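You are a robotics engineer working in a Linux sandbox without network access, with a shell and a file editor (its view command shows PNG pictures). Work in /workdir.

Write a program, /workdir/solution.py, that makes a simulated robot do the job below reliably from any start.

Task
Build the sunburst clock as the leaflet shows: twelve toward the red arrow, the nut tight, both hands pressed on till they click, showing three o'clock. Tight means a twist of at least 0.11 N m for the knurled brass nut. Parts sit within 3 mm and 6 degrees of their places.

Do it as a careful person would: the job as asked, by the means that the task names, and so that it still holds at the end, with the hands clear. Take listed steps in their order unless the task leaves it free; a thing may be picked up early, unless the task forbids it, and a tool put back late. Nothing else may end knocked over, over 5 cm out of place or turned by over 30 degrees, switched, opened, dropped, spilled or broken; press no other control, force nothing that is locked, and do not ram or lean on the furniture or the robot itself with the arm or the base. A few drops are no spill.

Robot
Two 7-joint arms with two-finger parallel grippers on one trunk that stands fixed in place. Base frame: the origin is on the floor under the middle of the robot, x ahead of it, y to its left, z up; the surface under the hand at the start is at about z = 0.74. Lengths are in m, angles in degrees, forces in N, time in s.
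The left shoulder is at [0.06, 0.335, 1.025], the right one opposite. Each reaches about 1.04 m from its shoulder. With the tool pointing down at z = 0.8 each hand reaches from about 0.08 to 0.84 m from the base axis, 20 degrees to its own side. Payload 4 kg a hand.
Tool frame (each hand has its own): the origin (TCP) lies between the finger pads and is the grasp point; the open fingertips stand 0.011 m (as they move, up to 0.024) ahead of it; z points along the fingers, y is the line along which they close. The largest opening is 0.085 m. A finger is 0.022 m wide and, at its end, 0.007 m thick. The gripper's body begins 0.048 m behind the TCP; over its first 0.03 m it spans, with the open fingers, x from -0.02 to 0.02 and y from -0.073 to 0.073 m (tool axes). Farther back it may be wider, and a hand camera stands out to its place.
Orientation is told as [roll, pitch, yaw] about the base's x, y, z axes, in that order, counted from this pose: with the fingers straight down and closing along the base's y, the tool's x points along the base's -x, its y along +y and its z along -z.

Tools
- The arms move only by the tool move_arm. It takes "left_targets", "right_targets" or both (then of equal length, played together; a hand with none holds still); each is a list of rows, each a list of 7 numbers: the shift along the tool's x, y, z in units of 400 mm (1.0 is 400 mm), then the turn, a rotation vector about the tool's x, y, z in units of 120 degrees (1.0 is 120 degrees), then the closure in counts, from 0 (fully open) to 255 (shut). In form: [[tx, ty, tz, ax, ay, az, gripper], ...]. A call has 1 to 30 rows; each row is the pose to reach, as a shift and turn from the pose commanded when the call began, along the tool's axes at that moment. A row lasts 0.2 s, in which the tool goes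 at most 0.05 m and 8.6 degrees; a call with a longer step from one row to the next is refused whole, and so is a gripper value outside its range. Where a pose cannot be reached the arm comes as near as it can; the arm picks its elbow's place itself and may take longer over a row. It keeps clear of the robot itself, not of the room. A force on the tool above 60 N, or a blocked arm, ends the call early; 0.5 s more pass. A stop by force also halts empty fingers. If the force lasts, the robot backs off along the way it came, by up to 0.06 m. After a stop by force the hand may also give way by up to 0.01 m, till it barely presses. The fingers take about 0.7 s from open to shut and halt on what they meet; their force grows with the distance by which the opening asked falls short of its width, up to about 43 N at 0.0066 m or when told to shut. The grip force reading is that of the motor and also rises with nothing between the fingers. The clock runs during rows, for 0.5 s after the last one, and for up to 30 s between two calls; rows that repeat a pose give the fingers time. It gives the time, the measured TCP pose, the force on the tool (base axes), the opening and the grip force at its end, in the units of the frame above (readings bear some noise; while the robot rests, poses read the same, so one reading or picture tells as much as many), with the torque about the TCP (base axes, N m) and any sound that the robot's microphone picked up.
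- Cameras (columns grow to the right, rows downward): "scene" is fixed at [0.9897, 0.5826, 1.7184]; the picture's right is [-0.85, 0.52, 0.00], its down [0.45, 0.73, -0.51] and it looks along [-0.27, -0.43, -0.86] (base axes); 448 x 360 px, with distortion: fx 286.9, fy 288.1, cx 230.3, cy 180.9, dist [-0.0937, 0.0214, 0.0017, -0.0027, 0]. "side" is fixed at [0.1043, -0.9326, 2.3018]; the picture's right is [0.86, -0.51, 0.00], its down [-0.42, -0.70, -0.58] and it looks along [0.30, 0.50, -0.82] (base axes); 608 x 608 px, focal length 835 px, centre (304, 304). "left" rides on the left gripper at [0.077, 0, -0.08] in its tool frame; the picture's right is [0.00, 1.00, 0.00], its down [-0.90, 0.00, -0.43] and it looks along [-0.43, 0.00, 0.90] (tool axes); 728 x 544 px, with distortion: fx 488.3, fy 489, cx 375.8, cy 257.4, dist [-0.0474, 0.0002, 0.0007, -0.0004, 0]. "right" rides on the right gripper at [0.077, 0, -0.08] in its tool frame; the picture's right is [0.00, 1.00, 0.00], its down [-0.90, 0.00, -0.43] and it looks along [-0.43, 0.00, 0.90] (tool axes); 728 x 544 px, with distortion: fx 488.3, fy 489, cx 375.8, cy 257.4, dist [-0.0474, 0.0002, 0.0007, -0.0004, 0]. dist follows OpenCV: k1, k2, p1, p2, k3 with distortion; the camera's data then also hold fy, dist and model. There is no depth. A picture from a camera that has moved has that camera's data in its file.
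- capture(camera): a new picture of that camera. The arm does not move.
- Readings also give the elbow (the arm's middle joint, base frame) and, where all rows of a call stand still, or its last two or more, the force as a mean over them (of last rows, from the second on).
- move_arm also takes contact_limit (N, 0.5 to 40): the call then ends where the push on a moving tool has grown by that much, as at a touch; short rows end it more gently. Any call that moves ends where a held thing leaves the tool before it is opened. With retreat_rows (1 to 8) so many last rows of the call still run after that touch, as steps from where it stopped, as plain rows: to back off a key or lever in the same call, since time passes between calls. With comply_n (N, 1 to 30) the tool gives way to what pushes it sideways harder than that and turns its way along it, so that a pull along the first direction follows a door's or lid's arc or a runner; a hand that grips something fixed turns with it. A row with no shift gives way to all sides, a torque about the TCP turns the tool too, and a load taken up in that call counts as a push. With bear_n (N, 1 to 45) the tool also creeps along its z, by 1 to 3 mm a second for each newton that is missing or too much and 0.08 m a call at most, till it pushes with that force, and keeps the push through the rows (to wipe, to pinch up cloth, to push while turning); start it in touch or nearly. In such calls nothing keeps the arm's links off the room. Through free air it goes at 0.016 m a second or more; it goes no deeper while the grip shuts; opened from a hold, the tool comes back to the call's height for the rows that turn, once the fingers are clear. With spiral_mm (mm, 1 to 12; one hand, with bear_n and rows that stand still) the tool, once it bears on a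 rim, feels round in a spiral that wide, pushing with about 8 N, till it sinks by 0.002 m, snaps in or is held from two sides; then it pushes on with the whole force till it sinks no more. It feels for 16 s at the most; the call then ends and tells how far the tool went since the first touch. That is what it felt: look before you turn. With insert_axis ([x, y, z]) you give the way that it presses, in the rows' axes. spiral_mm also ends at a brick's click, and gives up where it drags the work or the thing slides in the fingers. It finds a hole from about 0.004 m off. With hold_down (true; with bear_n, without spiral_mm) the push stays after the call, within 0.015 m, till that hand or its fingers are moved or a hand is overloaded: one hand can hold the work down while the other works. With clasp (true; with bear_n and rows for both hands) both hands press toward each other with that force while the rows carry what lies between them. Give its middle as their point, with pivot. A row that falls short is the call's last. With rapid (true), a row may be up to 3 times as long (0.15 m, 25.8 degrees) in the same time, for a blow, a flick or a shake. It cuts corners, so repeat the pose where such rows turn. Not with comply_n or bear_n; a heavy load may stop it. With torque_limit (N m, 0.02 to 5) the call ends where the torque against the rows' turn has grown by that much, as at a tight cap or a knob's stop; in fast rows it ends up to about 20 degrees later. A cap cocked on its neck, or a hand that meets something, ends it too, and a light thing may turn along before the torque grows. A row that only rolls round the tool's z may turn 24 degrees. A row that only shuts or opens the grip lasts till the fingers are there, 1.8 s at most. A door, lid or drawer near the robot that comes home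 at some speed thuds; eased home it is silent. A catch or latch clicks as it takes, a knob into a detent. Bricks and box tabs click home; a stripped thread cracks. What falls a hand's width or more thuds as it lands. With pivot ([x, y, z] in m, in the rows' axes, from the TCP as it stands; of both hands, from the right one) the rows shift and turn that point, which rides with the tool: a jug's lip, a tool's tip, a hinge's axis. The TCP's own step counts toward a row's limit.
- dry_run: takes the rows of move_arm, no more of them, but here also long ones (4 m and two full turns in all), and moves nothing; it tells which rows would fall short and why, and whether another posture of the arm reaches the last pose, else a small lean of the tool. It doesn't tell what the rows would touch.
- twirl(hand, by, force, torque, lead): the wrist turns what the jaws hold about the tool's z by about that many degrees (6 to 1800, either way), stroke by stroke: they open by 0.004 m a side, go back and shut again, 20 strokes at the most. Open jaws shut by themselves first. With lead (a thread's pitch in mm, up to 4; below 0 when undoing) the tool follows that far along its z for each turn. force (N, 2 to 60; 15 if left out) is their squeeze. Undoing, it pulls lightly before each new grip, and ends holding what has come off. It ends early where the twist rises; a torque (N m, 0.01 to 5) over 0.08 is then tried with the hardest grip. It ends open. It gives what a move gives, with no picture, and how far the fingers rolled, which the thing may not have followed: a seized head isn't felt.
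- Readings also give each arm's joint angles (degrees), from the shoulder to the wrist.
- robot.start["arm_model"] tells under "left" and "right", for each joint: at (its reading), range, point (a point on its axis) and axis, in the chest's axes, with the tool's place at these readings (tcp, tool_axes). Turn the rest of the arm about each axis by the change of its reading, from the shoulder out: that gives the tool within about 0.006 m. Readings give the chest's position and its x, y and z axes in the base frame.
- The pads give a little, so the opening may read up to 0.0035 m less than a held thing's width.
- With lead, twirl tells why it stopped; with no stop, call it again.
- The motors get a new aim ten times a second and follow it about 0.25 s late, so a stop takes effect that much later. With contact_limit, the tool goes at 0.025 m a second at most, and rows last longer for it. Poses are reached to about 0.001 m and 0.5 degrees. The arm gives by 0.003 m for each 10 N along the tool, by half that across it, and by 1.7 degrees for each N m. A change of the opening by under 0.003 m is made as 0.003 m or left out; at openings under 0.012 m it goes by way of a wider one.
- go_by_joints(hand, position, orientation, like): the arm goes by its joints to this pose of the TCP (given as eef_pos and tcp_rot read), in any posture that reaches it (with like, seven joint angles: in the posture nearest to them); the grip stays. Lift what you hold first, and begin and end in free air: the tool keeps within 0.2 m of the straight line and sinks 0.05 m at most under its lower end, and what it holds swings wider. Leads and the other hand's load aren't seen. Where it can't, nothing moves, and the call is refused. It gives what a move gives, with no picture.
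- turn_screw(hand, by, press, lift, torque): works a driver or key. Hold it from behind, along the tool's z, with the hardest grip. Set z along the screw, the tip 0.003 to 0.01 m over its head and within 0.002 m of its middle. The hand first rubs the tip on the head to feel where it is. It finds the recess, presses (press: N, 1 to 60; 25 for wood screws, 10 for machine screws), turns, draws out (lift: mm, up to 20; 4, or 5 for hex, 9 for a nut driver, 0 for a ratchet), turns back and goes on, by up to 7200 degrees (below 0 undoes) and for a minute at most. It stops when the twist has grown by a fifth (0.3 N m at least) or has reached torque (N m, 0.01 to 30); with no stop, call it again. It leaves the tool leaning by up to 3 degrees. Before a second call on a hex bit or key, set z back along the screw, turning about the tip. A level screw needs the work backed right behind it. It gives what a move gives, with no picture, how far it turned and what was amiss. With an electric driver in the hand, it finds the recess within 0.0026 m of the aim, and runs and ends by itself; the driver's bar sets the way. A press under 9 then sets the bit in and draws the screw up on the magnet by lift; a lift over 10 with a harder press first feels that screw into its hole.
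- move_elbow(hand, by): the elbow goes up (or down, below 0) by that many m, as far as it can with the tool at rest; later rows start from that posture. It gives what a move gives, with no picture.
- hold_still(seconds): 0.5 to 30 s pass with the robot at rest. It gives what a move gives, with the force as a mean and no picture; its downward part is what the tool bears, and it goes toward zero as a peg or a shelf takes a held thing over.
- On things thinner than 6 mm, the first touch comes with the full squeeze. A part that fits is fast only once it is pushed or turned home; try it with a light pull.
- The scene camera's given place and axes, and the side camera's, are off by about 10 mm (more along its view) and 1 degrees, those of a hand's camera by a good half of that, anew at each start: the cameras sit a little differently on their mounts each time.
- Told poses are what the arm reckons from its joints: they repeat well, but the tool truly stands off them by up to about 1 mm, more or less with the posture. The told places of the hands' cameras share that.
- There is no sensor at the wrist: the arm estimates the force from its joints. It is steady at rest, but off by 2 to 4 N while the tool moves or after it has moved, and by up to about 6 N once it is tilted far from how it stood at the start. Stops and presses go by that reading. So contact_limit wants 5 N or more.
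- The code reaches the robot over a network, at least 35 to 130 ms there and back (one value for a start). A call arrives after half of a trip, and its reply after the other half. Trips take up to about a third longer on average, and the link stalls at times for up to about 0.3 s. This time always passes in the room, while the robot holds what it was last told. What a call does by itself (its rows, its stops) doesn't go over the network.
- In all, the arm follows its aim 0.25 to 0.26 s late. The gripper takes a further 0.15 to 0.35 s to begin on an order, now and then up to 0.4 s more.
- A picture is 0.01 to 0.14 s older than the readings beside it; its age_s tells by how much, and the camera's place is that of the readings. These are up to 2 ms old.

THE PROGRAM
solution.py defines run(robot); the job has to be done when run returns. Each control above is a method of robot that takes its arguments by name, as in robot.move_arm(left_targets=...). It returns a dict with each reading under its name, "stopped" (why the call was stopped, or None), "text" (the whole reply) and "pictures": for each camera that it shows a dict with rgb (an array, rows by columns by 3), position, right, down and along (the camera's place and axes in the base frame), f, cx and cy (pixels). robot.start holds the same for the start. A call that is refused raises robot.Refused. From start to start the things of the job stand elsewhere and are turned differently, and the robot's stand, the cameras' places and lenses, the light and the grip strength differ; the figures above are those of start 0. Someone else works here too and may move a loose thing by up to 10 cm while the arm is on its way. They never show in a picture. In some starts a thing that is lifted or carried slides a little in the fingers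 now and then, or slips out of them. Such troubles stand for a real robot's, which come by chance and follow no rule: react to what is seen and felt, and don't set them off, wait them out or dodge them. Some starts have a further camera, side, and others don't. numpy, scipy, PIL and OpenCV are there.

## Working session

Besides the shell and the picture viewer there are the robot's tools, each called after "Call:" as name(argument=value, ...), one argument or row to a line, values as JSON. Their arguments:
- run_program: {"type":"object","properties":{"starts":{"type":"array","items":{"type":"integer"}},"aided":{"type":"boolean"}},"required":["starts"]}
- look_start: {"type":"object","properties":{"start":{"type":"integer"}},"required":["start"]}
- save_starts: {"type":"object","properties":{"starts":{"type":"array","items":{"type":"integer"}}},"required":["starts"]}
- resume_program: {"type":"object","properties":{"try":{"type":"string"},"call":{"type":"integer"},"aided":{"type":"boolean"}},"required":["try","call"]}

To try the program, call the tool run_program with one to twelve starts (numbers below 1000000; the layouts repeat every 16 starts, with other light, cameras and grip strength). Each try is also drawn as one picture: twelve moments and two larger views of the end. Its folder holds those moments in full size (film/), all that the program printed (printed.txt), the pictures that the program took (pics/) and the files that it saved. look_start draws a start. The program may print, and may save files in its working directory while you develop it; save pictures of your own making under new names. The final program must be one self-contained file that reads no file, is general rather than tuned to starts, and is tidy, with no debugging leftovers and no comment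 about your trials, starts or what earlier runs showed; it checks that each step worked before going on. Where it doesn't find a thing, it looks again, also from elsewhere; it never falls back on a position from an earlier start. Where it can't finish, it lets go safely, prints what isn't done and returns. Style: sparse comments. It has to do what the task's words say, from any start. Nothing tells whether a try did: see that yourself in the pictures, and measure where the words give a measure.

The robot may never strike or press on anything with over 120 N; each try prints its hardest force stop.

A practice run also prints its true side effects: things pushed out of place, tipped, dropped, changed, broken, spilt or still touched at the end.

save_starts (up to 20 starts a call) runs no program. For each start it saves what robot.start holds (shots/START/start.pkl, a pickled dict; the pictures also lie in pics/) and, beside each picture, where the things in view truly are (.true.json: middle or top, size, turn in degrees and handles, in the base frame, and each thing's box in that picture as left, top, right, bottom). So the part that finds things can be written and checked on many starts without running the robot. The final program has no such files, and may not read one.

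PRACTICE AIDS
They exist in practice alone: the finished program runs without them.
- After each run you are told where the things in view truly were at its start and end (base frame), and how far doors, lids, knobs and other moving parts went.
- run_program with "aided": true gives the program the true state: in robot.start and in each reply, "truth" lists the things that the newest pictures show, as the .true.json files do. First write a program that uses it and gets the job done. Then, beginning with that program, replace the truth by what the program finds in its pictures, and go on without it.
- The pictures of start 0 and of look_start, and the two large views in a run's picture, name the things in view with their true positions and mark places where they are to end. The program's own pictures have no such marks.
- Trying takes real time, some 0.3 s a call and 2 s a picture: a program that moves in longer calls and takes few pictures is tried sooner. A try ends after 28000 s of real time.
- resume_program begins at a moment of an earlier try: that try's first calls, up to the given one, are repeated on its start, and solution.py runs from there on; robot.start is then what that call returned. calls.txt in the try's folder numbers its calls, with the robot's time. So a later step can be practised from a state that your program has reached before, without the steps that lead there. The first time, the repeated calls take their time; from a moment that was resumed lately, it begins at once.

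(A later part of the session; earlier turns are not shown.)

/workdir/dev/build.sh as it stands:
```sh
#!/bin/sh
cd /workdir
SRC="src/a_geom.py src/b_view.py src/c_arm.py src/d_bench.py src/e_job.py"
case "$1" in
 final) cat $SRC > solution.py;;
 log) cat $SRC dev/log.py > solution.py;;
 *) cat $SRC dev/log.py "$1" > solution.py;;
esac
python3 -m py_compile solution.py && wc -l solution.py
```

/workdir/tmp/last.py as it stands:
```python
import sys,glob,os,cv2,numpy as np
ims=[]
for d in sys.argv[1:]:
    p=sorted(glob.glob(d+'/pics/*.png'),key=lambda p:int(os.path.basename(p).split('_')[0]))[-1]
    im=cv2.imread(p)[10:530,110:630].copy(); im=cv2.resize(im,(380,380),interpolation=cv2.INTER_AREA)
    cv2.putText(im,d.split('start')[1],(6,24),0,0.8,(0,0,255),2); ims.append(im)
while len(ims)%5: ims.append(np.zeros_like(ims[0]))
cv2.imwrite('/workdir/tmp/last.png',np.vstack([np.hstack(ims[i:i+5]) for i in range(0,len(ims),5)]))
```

Call:
run_program(
  starts=[352,358,356,354,70001,343,347],
  aided=true,
)

```text
start 352: the program ran to its end; ended at 838 s after 462 calls; force stops 0; side effects: none; picture: runs/077_start352/film.png
truly, at the start (base frame, m): long gold ray middle [0.709, 0.273, 0.758], turned -84.0 degrees; long gold ray middle [0.715, 0.222, 0.758], turned -84.0 degrees; long gold ray middle [0.72, 0.17, 0.758], turned -84.0 degrees; long gold ray middle [0.725, 0.118, 0.758], turned -84.0 degrees; short brown ray middle [0.598, -0.279, 0.758], turned -74.0 degrees; short brown ray middle [0.612, -0.329, 0.758], turned -74.0 degrees; short brown ray middle [0.626, -0.379, 0.758], turned -74.0 degrees; short brown ray middle [0.64, -0.429, 0.758], turned -74.0 degrees; clock dial middle [0.871, 0.425, 0.747], turned -131.0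 degrees; plaited bezel middle [0.796, -0.217, 0.746], turned -55.0 degrees; knurled brass nut middle [0.507, 0.168, 0.744], turned 114.0 degrees; short red hand middle [0.518, -0.319, 0.744], turned -92.0 degrees; long black hand middle [0.575, -0.032, 0.744], turned 21.0 degrees; ray rest middle [0.715, 0.196, 0.749], turned -84.0 degrees; clock hub middle [0.695, 0.0, 0.778], turned -90.0 degrees; ray rest middle [0.617, -0.355, 0.749], turned -74.0 degrees
truly, at the end (base frame, m): long gold ray middle [0.695, 0.099, 0.764], turned 0.0 degrees; long gold ray middle [0.695, -0.099, 0.766], turned 178.0 degrees; long gold ray middle [0.597, -0.001, 0.765], turned 90.0 degrees; long gold ray middle [0.795, 0.001, 0.766], turned -89.0 degrees; short brown ray middle [0.755, -0.059, 0.765], turned -135.0 degrees; short brown ray middle [0.755, 0.06, 0.766], turned -44.0 degrees; short brown ray middle [0.637, -0.058, 0.765], turned 133.0 degrees; short brown ray middle [0.638, 0.059, 0.767], turned 44.0 degrees; clock dial middle [0.696, 0.0, 0.784], turned -90.0 degrees; plaited bezel middle [0.697, 0.001, 0.784], turned 4.0 degrees; knurled brass nut middle [0.696, 0.0, 0.795], turned 38.0 degrees; short red hand middle [0.696, -0.013, 0.805], turned -90.0 degrees; long black hand middle [0.717, 0.0, 0.813], turned -89.0 degrees; ray rest middle [0.616, -0.355, 0.749], turned -74.0 degrees
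0 ! blinded right
838 The clock is built.

start 358: the program ran to its end; ended at 901 s after 485 calls; force stops 0; side effects: none; picture: runs/077_start358/film.png
truly, at the start (base frame, m): long gold ray middle [0.673, 0.285, 0.758], turned -92.0 degrees; long gold ray middle [0.671, 0.233, 0.758], turned -92.0 degrees; long gold ray middle [0.669, 0.181, 0.758], turned -92.0 degrees; long gold ray middle [0.666, 0.129, 0.758], turned -92.0 degrees; short brown ray middle [0.581, -0.283, 0.758], turned -89.0 degrees; short brown ray middle [0.582, -0.335, 0.758], turned -89.0 degrees; short brown ray middle [0.583, -0.387, 0.758], turned -89.0 degrees; short brown ray middle [0.583, -0.439, 0.758], turned -89.0 degrees; clock dial middle [0.827, 0.138, 0.747], turned 123.0 degrees; plaited bezel middle [0.796, -0.231, 0.746], turned -173.0 degrees; knurled brass nut middle [0.597, 0.349, 0.744], turned -53.0 degrees; short red hand middle [0.567, -0.186, 0.744], turned 157.0 degrees; long black hand middle [0.671, -0.442, 0.744], turned -156.0 degrees; ray rest middle [0.58, -0.361, 0.749], turned -89.0 degrees; clock hub middle [0.695, -0.05, 0.778], turned -90.0 degrees; ray rest middle [0.667, 0.207, 0.749], turned -92.0 degrees
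truly, at the end (base frame, m): long gold ray middle [0.697, 0.048, 0.764], turned -2.0 degrees; long gold ray middle [0.597, -0.052, 0.765], turned 91.0 degrees; long gold ray middle [0.697, -0.15, 0.766], turned -179.0 degrees; long gold ray middle [0.795, -0.05, 0.766], turned -87.0 degrees; short brown ray middle [0.755, -0.109, 0.765], turned -135.0 degrees; short brown ray middle [0.756, 0.009, 0.766], turned -46.0 degrees; short brown ray middle [0.637, -0.11, 0.765], turned 137.0 degrees; short brown ray middle [0.637, 0.008, 0.767], turned 44.0 degrees; clock dial middle [0.696, -0.051, 0.784], turned -90.0 degrees; plaited bezel middle [0.697, -0.051, 0.784], turned 172.0 degrees; knurled brass nut middle [0.696, -0.051, 0.795], turned -174.0 degrees; short red hand middle [0.696, -0.064, 0.805], turned -90.0 degrees; long black hand middle [0.717, -0.05, 0.813], turned -89.0 degrees; ray rest middle [0.579, -0.362, 0.749], turned -89.0 degrees
0 ! blinded right
901 The clock is built.

start 356: the program ran to its end; ended at 855 s after 477 calls; force stops 0; side effects: none; picture: runs/077_start356/film.png
truly, at the start (base frame, m): long gold ray middle [0.6, 0.449, 0.758], turned -83.0 degrees; long gold ray middle [0.607, 0.397, 0.758], turned -83.0 degrees; long gold ray middle [0.613, 0.346, 0.758], turned -83.0 degrees; long gold ray middle [0.619, 0.294, 0.758], turned -83.0 degrees; short brown ray middle [0.639, -0.096, 0.758], turned -89.0 degrees; short brown ray middle [0.64, -0.148, 0.758], turned -89.0 degrees; short brown ray middle [0.64, -0.2, 0.758], turned -89.0 degrees; short brown ray middle [0.641, -0.252, 0.758], turned -89.0 degrees; clock dial middle [0.77, 0.407, 0.747], turned -146.0 degrees; plaited bezel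 middle [0.795, -0.12, 0.746], turned 36.0 degrees; knurled brass nut middle [0.501, 0.432, 0.744], turned 129.0 degrees; short red hand middle [0.576, 0.098, 0.744], turned -15.0 degrees; long black hand middle [0.767, -0.309, 0.744], turned -1.0 degrees; clock hub middle [0.695, 0.15, 0.778], turned -90.0 degrees; ray rest middle [0.607, 0.371, 0.749], turned -83.0 degrees; ray rest middle [0.638, -0.174, 0.749], turned -89.0 degrees
truly, at the end (base frame, m): long gold ray middle [0.696, 0.249, 0.764], turned -1.0 degrees; long gold ray middle [0.696, 0.052, 0.766], turned 179.0 degrees; long gold ray middle [0.795, 0.152, 0.766], turned -88.0 degrees; long gold ray middle [0.597, 0.151, 0.765], turned 92.0 degrees; short brown ray middle [0.754, 0.21, 0.766], turned -42.0 degrees; short brown ray middle [0.637, 0.092, 0.765], turned 134.0 degrees; short brown ray middle [0.755, 0.092, 0.765], turned -137.0 degrees; short brown ray middle [0.637, 0.209, 0.767], turned 45.0 degrees; clock dial middle [0.696, 0.151, 0.784], turned -91.0 degrees; plaited bezel middle [0.696, 0.151, 0.784], turned 28.0 degrees; knurled brass nut middle [0.696, 0.15, 0.795], turned 132.0 degrees; short red hand middle [0.696, 0.137, 0.805], turned -90.0 degrees; long black hand middle [0.717, 0.151, 0.813], turned -89.0 degrees; ray rest middle [0.607, 0.371, 0.749], turned -83.0 degrees
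0 ! blinded left
855 The clock is built.

start 354: the program ran to its end; ended at 1090 s after 602 calls; force stops 0; side effects: none; picture: runs/077_start354/film.png
truly, at the start (base frame, m): long gold ray middle [0.565, 0.404, 0.758], turned -57.0 degrees; long gold ray middle [0.594, 0.36, 0.758], turned -57.0 degrees; long gold ray middle [0.622, 0.316, 0.758], turned -57.0 degrees; long gold ray middle [0.65, 0.273, 0.758], turned -57.0 degrees; short brown ray middle [0.566, -0.215, 0.758], turned -95.0 degrees; short brown ray middle [0.561, -0.266, 0.758], turned -95.0 degrees; short brown ray middle [0.557, -0.318, 0.758], turned -95.0 degrees; short brown ray middle [0.552, -0.37, 0.758], turned -95.0 degrees; clock dial middle [0.822, 0.374, 0.747], turned -77.0 degrees; plaited bezel middle [0.716, -0.146, 0.746], turned 20.0 degrees; knurled brass nut middle [0.639, 0.492, 0.744], turned -169.0 degrees; short red hand middle [0.878, -0.012, 0.744], turned -45.0 degrees; long black hand middle [0.76, -0.282, 0.744], turned 106.0 degrees; ray rest middle [0.606, 0.337, 0.749], turned -57.0 degrees; clock hub middle [0.695, 0.05, 0.778], turned -90.0 degrees; ray rest middle [0.556, -0.292, 0.749], turned -95.0 degrees
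truly, at the end (base frame, m): long gold ray middle [0.794, 0.049, 0.766], turned -91.0 degrees; long gold ray middle [0.696, 0.149, 0.764], turned 177.0 degrees; long gold ray middle [0.696, -0.049, 0.766], turned -180.0 degrees; long gold ray middle [0.596, 0.052, 0.765], turned 89.0 degrees; short brown ray middle [0.755, 0.109, 0.766], turned -46.0 degrees; short brown ray middle [0.753, -0.01, 0.765], turned -139.0 degrees; short brown ray middle [0.636, -0.008, 0.765], turned 138.0 degrees; short brown ray middle [0.638, 0.109, 0.767], turned 44.0 degrees; clock dial middle [0.696, 0.05, 0.784], turned -90.0 degrees; plaited bezel middle [0.697, 0.049, 0.784], turned 49.0 degrees; knurled brass nut middle [0.696, 0.05, 0.795], turned -5.0 degrees; short red hand middle [0.695, 0.037, 0.805], turned -90.0 degrees; long black hand middle [0.717, 0.05, 0.813], turned -91.0 degrees; ray rest middle [0.604, 0.338, 0.749], turned -57.0 degrees; ray rest middle [0.556, -0.291, 0.749], turned -95.0 degrees
0 ! blinded left
223 Trying again: a part slipped from the fingers (long gold rays)
855 Trying again: a part slid in the fingers (short red hand)
977 Trying again: a part slid in the fingers (long black hand)
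1090 The clock is built.

start 70001: the program ran to its end; ended at 999 s after 530 calls; force stops 0; side effects: none; picture: runs/077_start70001/film.png
truly, at the start (base frame, m): long gold ray middle [0.621, 0.472, 0.758], turned -104.0 degrees; long gold ray middle [0.608, 0.421, 0.758], turned -104.0 degrees; long gold ray middle [0.596, 0.371, 0.758], turned -104.0 degrees; long gold ray middle [0.584, 0.32, 0.758], turned -104.0 degrees; short brown ray middle [0.578, -0.143, 0.758], turned -96.0 degrees; short brown ray middle [0.573, -0.194, 0.758], turned -96.0 degrees; short brown ray middle [0.568, -0.246, 0.758], turned -96.0 degrees; short brown ray middle [0.563, -0.298, 0.758], turned -96.0 degrees; clock dial middle [0.763, 0.253, 0.747], turned 110.0 degrees; plaited bezel middle [0.785, -0.202, 0.746], turned 49.0 degrees; knurled brass nut middle [0.581, 0.164, 0.744], turned 158.0 degrees; short red hand middle [0.663, -0.404, 0.744], turned -152.0 degrees; long black hand middle [0.531, -0.415, 0.744], turned -106.0 degrees; ray rest middle [0.568, -0.22, 0.749], turned -96.0 degrees; clock hub middle [0.695, 0.05, 0.778], turned -90.0 degrees; ray rest middle [0.6, 0.396, 0.749], turned -104.0 degrees
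truly, at the end (base frame, m): long gold ray middle [0.697, -0.05, 0.766], turned -178.0 degrees; long gold ray middle [0.596, 0.05, 0.765], turned 88.0 degrees; long gold ray middle [0.794, 0.049, 0.766], turned -89.0 degrees; long gold ray middle [0.696, 0.148, 0.764], turned 0.0 degrees; short brown ray middle [0.637, 0.108, 0.767], turned 45.0 degrees; short brown ray middle [0.754, -0.01, 0.765], turned -136.0 degrees; short brown ray middle [0.754, 0.108, 0.766], turned -42.0 degrees; short brown ray middle [0.636, -0.01, 0.765], turned -69.0 degrees; clock dial middle [0.696, 0.049, 0.784], turned -91.0 degrees; plaited bezel middle [0.697, 0.048, 0.784], turned 62.0 degrees; knurled brass nut middle [0.696, 0.049, 0.795], turned -151.0 degrees; short red hand middle [0.696, 0.036, 0.805], turned -90.0 degrees; long black hand middle [0.717, 0.048, 0.813], turned -91.0 degrees; ray rest middle [0.599, 0.397, 0.749], turned -104.0 degrees; ray rest middle [0.568, -0.22, 0.749], turned -96.0 degrees
0 ! blinded None
381 Trying again: a part slipped from the fingers (short brown rays)
999 The clock is built.

start 343: the program ran to its end; ended at 835 s after 460 calls; force stops 0; side effects: none; picture: runs/077_start343/film.png
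truly, at the start (base frame, m): long gold ray middle [0.606, 0.392, 0.758], turned -99.0 degrees; long gold ray middle [0.598, 0.341, 0.758], turned -99.0 degrees; long gold ray middle [0.59, 0.29, 0.758], turned -99.0 degrees; long gold ray middle [0.581, 0.238, 0.758], turned -99.0 degrees; short brown ray middle [0.594, -0.172, 0.758], turned -92.0 degrees; short brown ray middle [0.592, -0.224, 0.758], turned -92.0 degrees; short brown ray middle [0.59, -0.276, 0.758], turned -92.0 degrees; short brown ray middle [0.589, -0.328, 0.758], turned -92.0 degrees; clock dial middle [0.815, 0.267, 0.747], turned 46.0 degrees; plaited bezel middle [0.76, -0.409, 0.746], turned -132.0 degrees; knurled brass nut middle [0.748, 0.478, 0.744], turned 168.0 degrees; short red hand middle [0.662, -0.173, 0.744], turned -99.0 degrees; long black hand middle [0.781, -0.093, 0.744], turned 63.0 degrees; ray rest middle [0.589, -0.25, 0.749], turned -92.0 degrees; clock hub middle [0.695, 0.05, 0.778], turned -90.0 degrees; ray rest middle [0.591, 0.316, 0.749], turned -99.0 degrees
truly, at the end (base frame, m): long gold ray middle [0.696, 0.148, 0.764], turned -1.0 degrees; long gold ray middle [0.697, -0.049, 0.766], turned -179.0 degrees; long gold ray middle [0.597, 0.049, 0.765], turned 90.0 degrees; long gold ray middle [0.794, 0.05, 0.766], turned -89.0 degrees; short brown ray middle [0.638, -0.01, 0.765], turned 136.0 degrees; short brown ray middle [0.754, 0.109, 0.766], turned -45.0 degrees; short brown ray middle [0.755, -0.009, 0.765], turned -135.0 degrees; short brown ray middle [0.637, 0.108, 0.767], turned 45.0 degrees; clock dial middle [0.696, 0.05, 0.784], turned -90.0 degrees; plaited bezel middle [0.696, 0.05, 0.784], turned -145.0 degrees; knurled brass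 nut middle [0.696, 0.049, 0.795], turned 50.0 degrees; short red hand middle [0.696, 0.036, 0.805], turned -89.0 degrees; long black hand middle [0.717, 0.049, 0.813], turned -90.0 degrees; ray rest middle [0.591, 0.315, 0.749], turned -99.0 degrees; ray rest middle [0.588, -0.25, 0.749], turned -92.0 degrees
0 ! blinded None
835 The clock is built.

start 347: the program ran to its end; ended at 909 s after 494 calls; force stops 0; side effects: none; picture: runs/077_start347/film.png
truly, at the start (base frame, m): long gold ray middle [0.623, 0.567, 0.758], turned -74.0 degrees; long gold ray middle [0.638, 0.517, 0.758], turned -74.0 degrees; long gold ray middle [0.652, 0.467, 0.758], turned -74.0 degrees; long gold ray middle [0.667, 0.417, 0.758], turned -74.0 degrees; short brown ray middle [0.614, -0.081, 0.758], turned -98.0 degrees; short brown ray middle [0.607, -0.133, 0.758], turned -98.0 degrees; short brown ray middle [0.6, -0.184, 0.758], turned -98.0 degrees; short brown ray middle [0.593, -0.236, 0.758], turned -98.0 degrees; clock dial middle [0.873, 0.335, 0.747], turned -147.0 degrees; plaited bezel middle [0.874, -0.142, 0.746], turned 70.0 degrees; knurled brass nut middle [0.583, 0.265, 0.744], turned -58.0 degrees; short red hand middle [0.686, 0.011, 0.744], turned -106.0 degrees; long black hand middle [0.758, -0.319, 0.744], turned -126.0 degrees; ray rest middle [0.643, 0.491, 0.749], turned -74.0 degrees; ray rest middle [0.601, -0.158, 0.749], turned -98.0 degrees; clock hub middle [0.745, 0.15, 0.778], turned -90.0 degrees
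truly, at the end (base frame, m): long gold ray middle [0.845, 0.152, 0.766], turned -87.0 degrees; long gold ray middle [0.747, 0.25, 0.764], turned -3.0 degrees; long gold ray middle [0.747, 0.052, 0.766], turned -178.0 degrees; long gold ray middle [0.647, 0.151, 0.765], turned 90.0 degrees; short brown ray middle [0.686, 0.213, 0.766], turned 42.0 degrees; short brown ray middle [0.805, 0.093, 0.765], turned -134.0 degrees; short brown ray middle [0.687, 0.092, 0.765], turned 135.0 degrees; short brown ray middle [0.805, 0.21, 0.766], turned -47.0 degrees; clock dial middle [0.746, 0.15, 0.784], turned -90.0 degrees; plaited bezel middle [0.746, 0.151, 0.784], turned 97.0 degrees; knurled brass nut middle [0.746, 0.151, 0.795], turned -58.0 degrees; short red hand middle [0.746, 0.138, 0.805], turned -90.0 degrees; long black hand middle [0.767, 0.151, 0.813], turned -89.0 degrees; ray rest middle [0.642, 0.491, 0.749], turned -73.0 degrees
0 ! blinded left
909 The clock is built.
```

```bash
cd /workdir; python3 tmp/last.py runs/077_*; for d in runs/077_*; do echo == $d; grep -v "shot " $d/log.txt | grep -A2 "edge\| go " | grep -v "^--\|seat\|hub" | cut -c1-110 | head -14; done; dev/build.sh final; cp solution.py tmp/final_078.py; diff tmp/final_072.py solution.py | grep -c '^[<>]'; python3 -m pyflakes solution.py 2>/dev/null; awk 'length>135' solution.py | wc -l; grep -n "open(\|truth\|pickle\|imwrite" solution.py
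```

```text
== runs/077_start343
     edge 479
     held [-0.7  0.   0. ] 0.0
      525 stopped in row 6 (left hand): the force on the tool changed by as much as was asked; the commanded p
     edge 479
     held [0.6 0.  0. ] 0.0
      702 stopped in row 5 (right hand): the force on the tool changed by as much as was asked; the commanded 
     edge 479
     held [0.1 0.  0. ] 0.0
     edge 479
     held [0.2 0.  0. ] 0.0
      796 stopped in row 3 (right hand): the force on the tool changed by as much as was asked; the commanded 
== runs/077_start347
     edge 532
     held [-0.6  0.   0. ] 0.0
      628 stopped in row 6 (right hand): the force on the tool changed by as much as was asked; the commanded 
     edge 532
     held [-1.4  0.   0. ] 0.0
     edge 532
     held [0.1 0.  0. ] 0.0
== runs/077_start352
     edge 480
     held [0.6 0.  0. ] 0.0
     lane 200
     edge 480
     held [-0.  0.  0.] 0.0
     edge 480
     held [0.2 0.  0. ] 0.0
      743 stopped in row 5 (left hand): the force on the tool changed by as much as was asked; the commanded p
     edge 480
     held [-0.1  0.   0. ] 0.0
      791 stopped in row 3 (left hand): the force on the tool changed by as much as was asked; the commanded p
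== runs/077_start354
  go right [823.  50. 821.] -1 30 miss [ 66.2 234.1  27.4] [-8.2  0.8 18.9] [ 51.  69.  13.  38.   0.  45. -29
Trying again: a part slipped from the fingers (long gold rays)
     stock long rest[604 337 740] short rest[ 557 -292  740] dial[822 374 740] bezel[ 705 -398  740] long[636 
     edge 479
     held [0. 0. 0.] 0.0
      681 stopped in row 6 (left hand): the force on the tool changed by as much as was asked; the commanded p
     edge 479
Trying again: a part slid in the fingers (short red hand)
     edge 479
     held [0.3 0.  0. ] 0.0
      928 stopped in row 5 (right hand): the force on the tool changed by as much as was asked; the commanded 
     edge 479
Trying again: a part slid in the fingers (long black hand)
     edge 479
== runs/077_start356
     edge 480
     held [-0.7  0.   0. ] 0.0
     edge 480
     held [1.9 0.  0. ] 0.0
     edge 480
     held [0.6 0.  0. ] 0.0
      804 None ['the right tool went since the first touch: [0.0003, 0.0003, -0.0001]']
== runs/077_start358
     edge 481
     held [-0.2  0.   0. ] 0.0
      602 stopped in row 6 (left hand): the force on the tool changed by as much as was asked; the commanded p
     edge 481
     held [0.6 0.  0. ] 0.0
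      802 stopped in row 5 (left hand): the force on the tool changed by as much as was asked; the commanded p
     edge 481
     held [0. 0. 0.] 0.0
      844 stopped in row 3 (right hand): the force on the tool changed by as much as was asked; the commanded 
== runs/077_start70001
  go right [614. -39. 824.] -135 15 miss [-21.2   9.6   4.5] [-1.2 -0.3 10.8] [  30.   58.   25.   57.  -34.  
Trying again: a part slipped from the fingers (short brown rays)
     stock long rest[599 398 740] short rest[ 568 -221  740] dial[764 254 740] bezel[ 786 -202  740] short[ 59
     edge 478
     held [-0.4  0.   0. ] 0.0
     edge 478
     held [-0.3  0.   0. ] 0.0
     edge 478
     held [0.4 0.  0. ] 0.0
      960 stopped in row 3 (right hand): the force on the tool changed by as much as was asked; the commanded 
1799 solution.py
89
0
```

View /workdir/tmp/last.png

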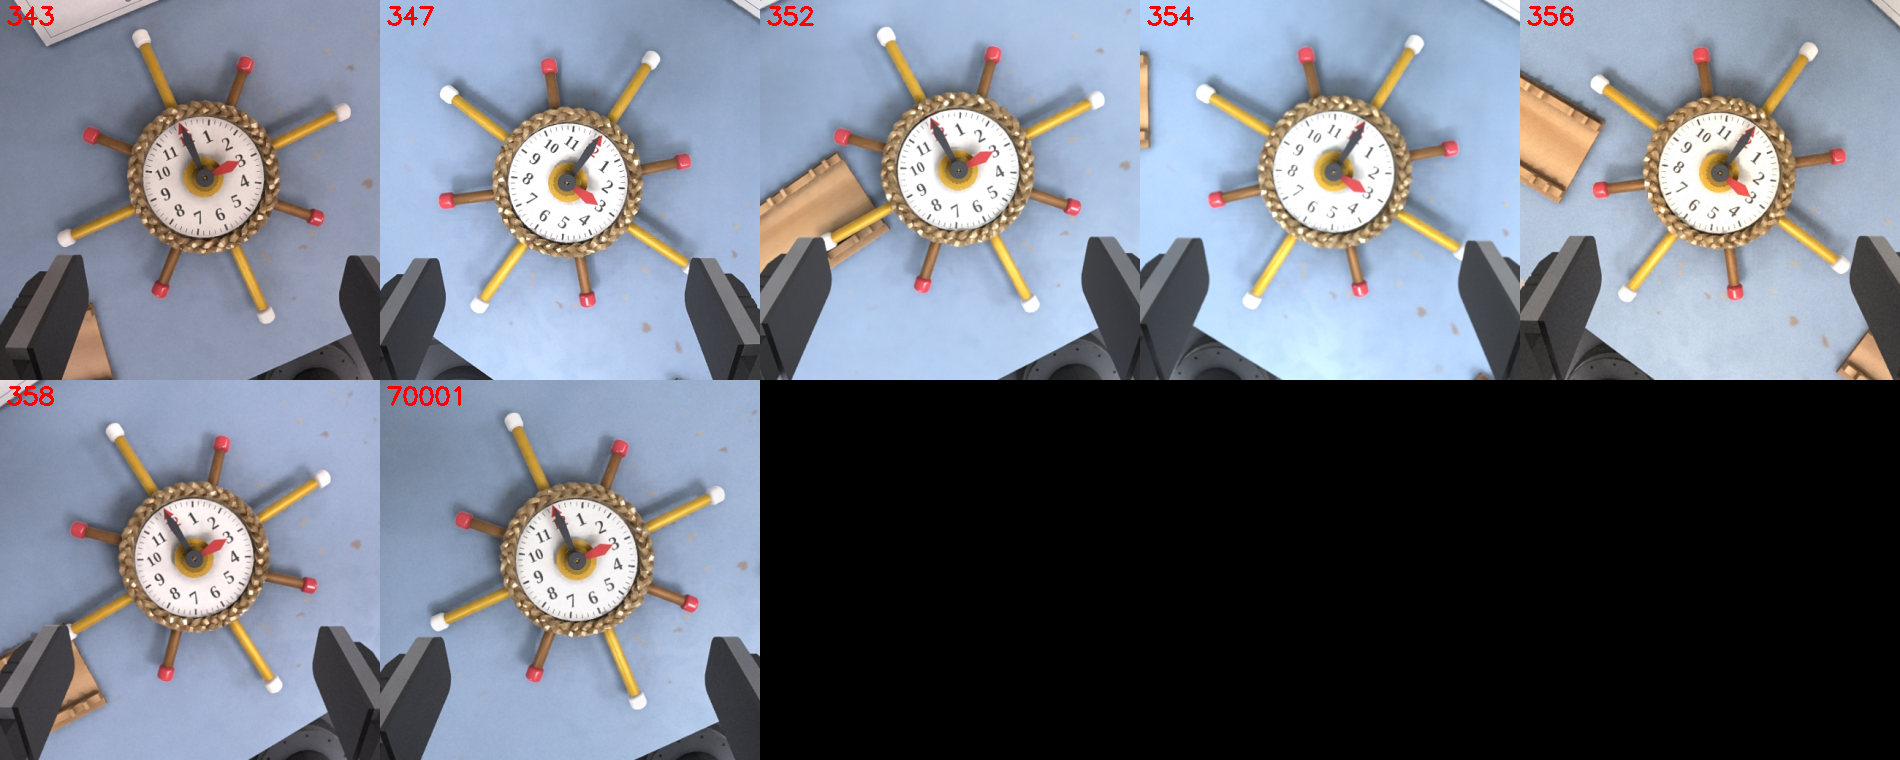

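Call:
run_program(
  starts=[359,360,361,362,363,364,373],
)

```text
start 359: the program ran to its end; ended at 890 s after 497 calls; force stops 0; side effects: none; picture: runs/078_start359/film.png
truly, at the start (base frame, m): long gold ray middle [0.607, 0.392, 0.758], turned -99.0 degrees; long gold ray middle [0.598, 0.341, 0.758], turned -99.0 degrees; long gold ray middle [0.59, 0.289, 0.758], turned -99.0 degrees; long gold ray middle [0.582, 0.238, 0.758], turned -99.0 degrees; short brown ray middle [0.594, -0.172, 0.758], turned -92.0 degrees; short brown ray middle [0.592, -0.224, 0.758], turned -92.0 degrees; short brown ray middle [0.59, -0.276, 0.758], turned -92.0 degrees; short brown ray middle [0.588, -0.328, 0.758], turned -92.0 degrees; clock dial middle [0.815, 0.267, 0.747], turned 46.0 degrees; plaited bezel middle [0.76, -0.41, 0.746], turned -132.0 degrees; knurled brass nut middle [0.748, 0.478, 0.744], turned 168.0 degrees; short red hand middle [0.662, -0.173, 0.744], turned -99.0 degrees; long black hand middle [0.781, -0.094, 0.744], turned 63.0 degrees; ray rest middle [0.592, 0.315, 0.749], turned -99.0 degrees; ray rest middle [0.589, -0.25, 0.749], turned -92.0 degrees; clock hub middle [0.695, 0.05, 0.778], turned -90.0 degrees
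truly, at the end (base frame, m): long gold ray middle [0.696, 0.148, 0.764], turned -1.0 degrees; long gold ray middle [0.597, 0.048, 0.765], turned 93.0 degrees; long gold ray middle [0.697, -0.05, 0.766], turned -179.0 degrees; long gold ray middle [0.794, 0.048, 0.766], turned -91.0 degrees; short brown ray middle [0.756, 0.107, 0.766], turned -48.0 degrees; short brown ray middle [0.755, -0.009, 0.765], turned -135.0 degrees; short brown ray middle [0.637, -0.009, 0.765], turned 133.0 degrees; short brown ray middle [0.637, 0.108, 0.767], turned 47.0 degrees; clock dial middle [0.696, 0.049, 0.784], turned -90.0 degrees; plaited bezel middle [0.695, 0.048, 0.784], turned -99.0 degrees; knurled brass nut middle [0.696, 0.049, 0.795], turned 108.0 degrees; short red hand middle [0.696, 0.036, 0.805], turned -90.0 degrees; long black hand middle [0.717, 0.049, 0.813], turned -91.0 degrees; ray rest middle [0.59, 0.315, 0.749], turned -99.0 degrees; ray rest middle [0.587, -0.251, 0.749], turned -92.0 degrees
Trying again: the grip missed (long black hand)
The clock is built.

start 360: the program ran to its end; ended at 945 s after 501 calls; force stops 0; side effects: none; picture: runs/078_start360/film.png
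truly, at the start (base frame, m): long gold ray middle [0.606, 0.38, 0.758], turned -92.0 degrees; long gold ray middle [0.605, 0.328, 0.758], turned -92.0 degrees; long gold ray middle [0.603, 0.276, 0.758], turned -92.0 degrees; long gold ray middle [0.602, 0.224, 0.758], turned -92.0 degrees; short brown ray middle [0.544, -0.204, 0.758], turned -60.0 degrees; short brown ray middle [0.57, -0.249, 0.758], turned -60.0 degrees; short brown ray middle [0.596, -0.294, 0.758], turned -60.0 degrees; short brown ray middle [0.621, -0.339, 0.758], turned -60.0 degrees; clock dial middle [0.82, 0.216, 0.747], turned 146.0 degrees; plaited bezel middle [0.781, -0.202, 0.746], turned -41.0 degrees; knurled brass nut middle [0.785, 0.46, 0.744], turned 77.0 degrees; short red hand middle [0.612, -0.071, 0.744], turned 105.0 degrees; long black hand middle [0.715, -0.348, 0.744], turned 39.0 degrees; ray rest middle [0.58, -0.273, 0.749], turned -60.0 degrees; clock hub middle [0.695, 0.05, 0.778], turned -90.0 degrees; ray rest middle [0.601, 0.302, 0.749], turned -92.0 degrees
truly, at the end (base frame, m): long gold ray middle [0.697, 0.148, 0.764], turned -2.0 degrees; long gold ray middle [0.697, -0.05, 0.766], turned -179.0 degrees; long gold ray middle [0.597, 0.049, 0.765], turned 90.0 degrees; long gold ray middle [0.795, 0.05, 0.766], turned -88.0 degrees; short brown ray middle [0.637, 0.107, 0.767], turned 46.0 degrees; short brown ray middle [0.755, 0.108, 0.766], turned -46.0 degrees; short brown ray middle [0.637, -0.01, 0.765], turned 138.0 degrees; short brown ray middle [0.757, -0.011, 0.765], turned -134.0 degrees; clock dial middle [0.696, 0.049, 0.784], turned -89.0 degrees; plaited bezel middle [0.697, 0.049, 0.784], turned -25.0 degrees; knurled brass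 nut middle [0.696, 0.049, 0.795], turned -38.0 degrees; short red hand middle [0.696, 0.036, 0.805], turned -89.0 degrees; long black hand middle [0.717, 0.049, 0.813], turned -90.0 degrees; ray rest middle [0.6, 0.301, 0.749], turned -92.0 degrees; ray rest middle [0.579, -0.272, 0.749], turned -60.0 degrees
Trying again: the grip missed (short red hand)
The clock is built.

start 361: the program ran to its end; ended at 913 s after 509 calls; force stops 0; side effects: none; picture: runs/078_start361/film.png
truly, at the start (base frame, m): long gold ray middle [0.627, 0.392, 0.758], turned -103.0 degrees; long gold ray middle [0.615, 0.342, 0.758], turned -103.0 degrees; long gold ray middle [0.603, 0.291, 0.758], turned -103.0 degrees; long gold ray middle [0.591, 0.241, 0.758], turned -103.0 degrees; short brown ray middle [0.533, -0.101, 0.758], turned -90.0 degrees; short brown ray middle [0.533, -0.153, 0.758], turned -90.0 degrees; short brown ray middle [0.532, -0.205, 0.758], turned -90.0 degrees; short brown ray middle [0.532, -0.257, 0.758], turned -90.0 degrees; clock dial middle [0.793, 0.206, 0.747], turned -171.0 degrees; plaited bezel middle [0.773, -0.174, 0.746], turned -61.0 degrees; knurled brass nut middle [0.829, 0.298, 0.744], turned 89.0 degrees; short red hand middle [0.524, -0.031, 0.744], turned 102.0 degrees; long black hand middle [0.629, -0.432, 0.744], turned -118.0 degrees; ray rest middle [0.607, 0.317, 0.749], turned -103.0 degrees; ray rest middle [0.53, -0.179, 0.749], turned -90.0 degrees; clock hub middle [0.695, 0.05, 0.778], turned -90.0 degrees
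truly, at the end (base frame, m): long gold ray middle [0.696, 0.148, 0.764], turned -1.0 degrees; long gold ray middle [0.697, -0.049, 0.766], turned -178.0 degrees; long gold ray middle [0.597, 0.05, 0.765], turned 89.0 degrees; long gold ray middle [0.795, 0.05, 0.766], turned -89.0 degrees; short brown ray middle [0.754, -0.009, 0.765], turned -136.0 degrees; short brown ray middle [0.638, -0.01, 0.765], turned 138.0 degrees; short brown ray middle [0.754, 0.109, 0.766], turned -42.0 degrees; short brown ray middle [0.638, 0.108, 0.767], turned 43.0 degrees; clock dial middle [0.696, 0.05, 0.784], turned -89.0 degrees; plaited bezel middle [0.697, 0.049, 0.784], turned -34.0 degrees; knurled brass nut middle [0.696, 0.049, 0.795], turned -31.0 degrees; short red hand middle [0.696, 0.036, 0.805], turned -90.0 degrees; long black hand middle [0.717, 0.049, 0.813], turned -90.0 degrees; ray rest middle [0.606, 0.316, 0.749], turned -103.0 degrees
Trying again: the grip missed (long black hand)
The clock is built.

start 362: the program ran to its end; ended at 836 s after 464 calls; force stops 0; side effects: none; picture: runs/078_start362/film.png
truly, at the start (base frame, m): long gold ray middle [0.656, 0.345, 0.758], turned -97.0 degrees; long gold ray middle [0.649, 0.293, 0.758], turned -97.0 degrees; long gold ray middle [0.643, 0.242, 0.758], turned -97.0 degrees; long gold ray middle [0.637, 0.19, 0.758], turned -97.0 degrees; short brown ray middle [0.568, -0.275, 0.758], turned -91.0 degrees; short brown ray middle [0.568, -0.327, 0.758], turned -91.0 degrees; short brown ray middle [0.567, -0.379, 0.758], turned -91.0 degrees; short brown ray middle [0.566, -0.431, 0.758], turned -91.0 degrees; clock dial middle [0.867, 0.168, 0.747], turned 164.0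 degrees; plaited bezel middle [0.743, -0.273, 0.746], turned 9.0 degrees; knurled brass nut middle [0.816, 0.04, 0.744], turned 41.0 degrees; short red hand middle [0.613, -0.492, 0.744], turned 145.0 degrees; long black hand middle [0.585, -0.189, 0.744], turned 34.0 degrees; ray rest middle [0.644, 0.268, 0.749], turned -97.0 degrees; ray rest middle [0.565, -0.353, 0.749], turned -91.0 degrees; clock hub middle [0.695, -0.05, 0.778], turned -90.0 degrees
truly, at the end (base frame, m): long gold ray middle [0.696, -0.149, 0.766], turned 179.0 degrees; long gold ray middle [0.695, 0.049, 0.764], turned 0.0 degrees; long gold ray middle [0.596, -0.051, 0.765], turned 92.0 degrees; long gold ray middle [0.794, -0.048, 0.766], turned -88.0 degrees; short brown ray middle [0.754, 0.009, 0.766], turned -45.0 degrees; short brown ray middle [0.636, -0.109, 0.765], turned 132.0 degrees; short brown ray middle [0.636, 0.008, 0.767], turned 47.0 degrees; short brown ray middle [0.755, -0.108, 0.765], turned -132.0 degrees; clock dial middle [0.695, -0.05, 0.784], turned -89.0 degrees; plaited bezel middle [0.694, -0.05, 0.784], turned 71.0 degrees; knurled brass nut middle [0.695, -0.05, 0.795], turned 37.0 degrees; short red hand middle [0.696, -0.063, 0.805], turned -89.0 degrees; long black hand middle [0.717, -0.05, 0.813], turned -90.0 degrees; ray rest middle [0.563, -0.353, 0.749], turned -91.0 degrees; ray rest middle [0.643, 0.267, 0.749], turned -97.0 degrees
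The clock is built.

start 363: the program ran to its end; ended at 812 s after 457 calls; force stops 0; side effects: none; picture: runs/078_start363/film.png
truly, at the start (base frame, m): long gold ray middle [0.623, 0.567, 0.758], turned -74.0 degrees; long gold ray middle [0.638, 0.517, 0.758], turned -74.0 degrees; long gold ray middle [0.653, 0.467, 0.758], turned -74.0 degrees; long gold ray middle [0.667, 0.417, 0.758], turned -74.0 degrees; short brown ray middle [0.614, -0.081, 0.758], turned -98.0 degrees; short brown ray middle [0.607, -0.133, 0.758], turned -98.0 degrees; short brown ray middle [0.6, -0.184, 0.758], turned -98.0 degrees; short brown ray middle [0.593, -0.236, 0.758], turned -98.0 degrees; clock dial middle [0.874, 0.335, 0.747], turned -147.0 degrees; plaited bezel middle [0.874, -0.142, 0.746], turned 70.0 degrees; knurled brass nut middle [0.583, 0.265, 0.744], turned -58.0 degrees; short red hand middle [0.686, 0.011, 0.744], turned -106.0 degrees; long black hand middle [0.758, -0.32, 0.744], turned -126.0 degrees; ray rest middle [0.601, -0.158, 0.749], turned -98.0 degrees; clock hub middle [0.745, 0.15, 0.778], turned -90.0 degrees; ray rest middle [0.643, 0.491, 0.749], turned -74.0 degrees
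truly, at the end (base frame, m): long gold ray middle [0.745, 0.248, 0.764], turned 0.0 degrees; long gold ray middle [0.747, 0.051, 0.766], turned -179.0 degrees; long gold ray middle [0.647, 0.148, 0.765], turned 92.0 degrees; long gold ray middle [0.844, 0.15, 0.766], turned -89.0 degrees; short brown ray middle [0.804, 0.091, 0.765], turned -136.0 degrees; short brown ray middle [0.804, 0.208, 0.766], turned -44.0 degrees; short brown ray middle [0.686, 0.091, 0.765], turned 132.0 degrees; short brown ray middle [0.687, 0.208, 0.767], turned 47.0 degrees; clock dial middle [0.746, 0.15, 0.784], turned -89.0 degrees; plaited bezel middle [0.745, 0.15, 0.784], turned 98.0 degrees; knurled brass nut middle [0.746, 0.149, 0.795], turned -163.0 degrees; short red hand middle [0.746, 0.136, 0.805], turned -88.0 degrees; long black hand middle [0.767, 0.15, 0.813], turned -89.0 degrees; ray rest middle [0.642, 0.49, 0.749], turned -74.0 degrees
The clock is built.

start 364: the program ran to its end; ended at 823 s after 449 calls; force stops 0; side effects: none; picture: runs/078_start364/film.png
truly, at the start (base frame, m): long gold ray middle [0.632, 0.383, 0.758], turned -101.0 degrees; long gold ray middle [0.622, 0.332, 0.758], turned -101.0 degrees; long gold ray middle [0.613, 0.28, 0.758], turned -101.0 degrees; long gold ray middle [0.603, 0.229, 0.758], turned -101.0 degrees; short brown ray middle [0.551, -0.223, 0.758], turned -87.0 degrees; short brown ray middle [0.554, -0.274, 0.758], turned -87.0 degrees; short brown ray middle [0.557, -0.326, 0.758], turned -87.0 degrees; short brown ray middle [0.56, -0.378, 0.758], turned -87.0 degrees; clock dial middle [0.838, 0.347, 0.747], turned 176.0 degrees; plaited bezel middle [0.749, -0.224, 0.746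], turned -72.0 degrees; knurled brass nut middle [0.862, 0.456, 0.744], turned -154.0 degrees; short red hand middle [0.569, -0.017, 0.744], turned -132.0 degrees; long black hand middle [0.705, -0.056, 0.744], turned -111.0 degrees; ray rest middle [0.553, -0.301, 0.749], turned -87.0 degrees; ray rest middle [0.615, 0.306, 0.749], turned -101.0 degrees
truly, at the end (base frame, m): long gold ray middle [0.697, -0.049, 0.766], turned -177.0 degrees; long gold ray middle [0.696, 0.148, 0.764], turned 1.0 degrees; long gold ray middle [0.597, 0.05, 0.765], turned 89.0 degrees; long gold ray middle [0.794, 0.05, 0.766], turned -89.0 degrees; short brown ray middle [0.638, -0.01, 0.765], turned 136.0 degrees; short brown ray middle [0.755, 0.108, 0.766], turned -46.0 degrees; short brown ray middle [0.754, -0.009, 0.765], turned -137.0 degrees; short brown ray middle [0.637, 0.107, 0.767], turned 47.0 degrees; clock dial middle [0.696, 0.05, 0.784], turned -89.0 degrees; plaited bezel middle [0.696, 0.049, 0.784], turned -28.0 degrees; knurled brass nut middle [0.696, 0.05, 0.795], turned 123.0 degrees; short red hand middle [0.696, 0.036, 0.805], turned -88.0 degrees; long black hand middle [0.717, 0.05, 0.813], turned -89.0 degrees; ray rest middle [0.552, -0.299, 0.749], turned -87.0 degrees; ray rest middle [0.614, 0.307, 0.749], turned -100.0 degrees
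The clock is built.

start 373: the program ran to its end; ended at 984 s after 531 calls; force stops 0; side effects: none; picture: runs/078_start373/film.png
truly, at the start (base frame, m): long gold ray middle [0.642, 0.389, 0.758], turned -75.0 degrees; long gold ray middle [0.656, 0.339, 0.758], turned -75.0 degrees; long gold ray middle [0.67, 0.289, 0.758], turned -75.0 degrees; long gold ray middle [0.684, 0.239, 0.758], turned -75.0 degrees; short brown ray middle [0.595, -0.183, 0.758], turned -90.0 degrees; short brown ray middle [0.595, -0.235, 0.758], turned -90.0 degrees; short brown ray middle [0.595, -0.287, 0.758], turned -90.0 degrees; short brown ray middle [0.595, -0.339, 0.758], turned -90.0 degrees; clock dial middle [0.879, 0.293, 0.747], turned 153.0 degrees; plaited bezel middle [0.745, -0.258, 0.746], turned 105.0 degrees; knurled brass nut middle [0.61, 0.069, 0.744], turned -97.0 degrees; short red hand middle [0.594, 0.0, 0.744], turned 62.0 degrees; long black hand middle [0.631, -0.064, 0.744], turned -69.0 degrees; ray rest middle [0.66, 0.313, 0.749], turned -75.0 degrees; ray rest middle [0.592, -0.261, 0.749], turned -90.0 degrees; clock hub middle [0.745, 0.05, 0.778], turned -90.0 degrees
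truly, at the end (base frame, m): long gold ray middle [0.747, 0.148, 0.764], turned -3.0 degrees; long gold ray middle [0.647, 0.048, 0.765], turned 91.0 degrees; long gold ray middle [0.745, -0.049, 0.766], turned 178.0 degrees; long gold ray middle [0.845, 0.05, 0.766], turned -89.0 degrees; short brown ray middle [0.805, 0.107, 0.766], turned -46.0 degrees; short brown ray middle [0.806, -0.011, 0.765], turned -136.0 degrees; short brown ray middle [0.687, 0.107, 0.767], turned 47.0 degrees; short brown ray middle [0.687, -0.01, 0.765], turned 139.0 degrees; clock dial middle [0.746, 0.049, 0.784], turned -91.0 degrees; plaited bezel middle [0.746, 0.049, 0.784], turned 107.0 degrees; knurled brass nut middle [0.746, 0.049, 0.795], turned 141.0 degrees; short red hand middle [0.746, 0.036, 0.805], turned -90.0 degrees; long black hand middle [0.767, 0.048, 0.813], turned -93.0 degrees; ray rest middle [0.592, -0.26, 0.749], turned -90.0 degrees; ray rest middle [0.66, 0.312, 0.749], turned -75.0 degrees
The clock is built.
```

```bash
cd /workdir; python3 tmp/last.py runs/078_*; grep -n "HUB_RADIUS, \|HOLE_DEPTH" src/a_geom.py | head -3; python3 dev/pics.py runs/078_start360 330 520 6 0.36; awk '$2>330 && $2<520' runs/078_start360/calls.txt | tr '\n' ';' | sed 's/ s move_arm//g; s/ s capture/C/g' | cut -c1-1700
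```

```text
127:HUB_RADIUS, HUB_HEIGHT, HOLE_Z, HOLE_DEPTH, PIN_TOP = 70, 38, -10, 27.5, 38
78 78 18
174 333.0;175 333.1C;176 335.5;177 337.0;178 338.2;179 338.3C;180 339.7;181 340.7;182 342.3;183 343.4;184 344.8;185 345.9;186 349.4;187 350.8;188 350.9C;189 352.4;190 353.9;191 355.5;192 357.5;193 358.7;194 359.8;195 360.8;196 364.9;197 366.5;198 366.6C;199 372.7;200 376.3;201 376.5C;202 379.0;203 380.5;204 381.9;205 382.0C;206 383.4;207 384.5;208 386.1;209 387.1;210 388.4;211 389.8;212 393.4;213 395.1;214 395.2C;215 396.7;216 398.1;217 399.8;218 401.8;219 403.0;220 404.1;221 405.1;222 408.1;223 410.0;224 410.1C;225 415.4;226 420.2;227 420.3C;228 423.8;229 425.9;230 427.2;231 427.3C;232 428.7;233 430.1;234 431.6;235 432.6;236 434.0;237 435.1;238 439.8;239 440.9;240 442.3;241 442.4C;242 443.8;243 445.2;244 446.9;245 448.7;246 449.9;247 450.9;248 452.0;249 456.6;250 458.3;251 460.1;252 460.2C;253 464.4;254 469.8;255 470.6;256 472.0;257 473.6;258 474.9;259 476.4;260 477.4;261 479.0;262 480.4;263 482.0;264 483.8;265 484.6;266 485.7;267 489.9;268 491.6;269 491.7C;270 495.8;271 499.8;272 500.0C;273 502.8;274 504.2;275 505.6;276 505.7C;277 507.1;278 508.1;279 509.7;280 510.7;281 512.2;282 513.2;283 516.4;284 518.1;285 518.2C;286 519.6;
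```

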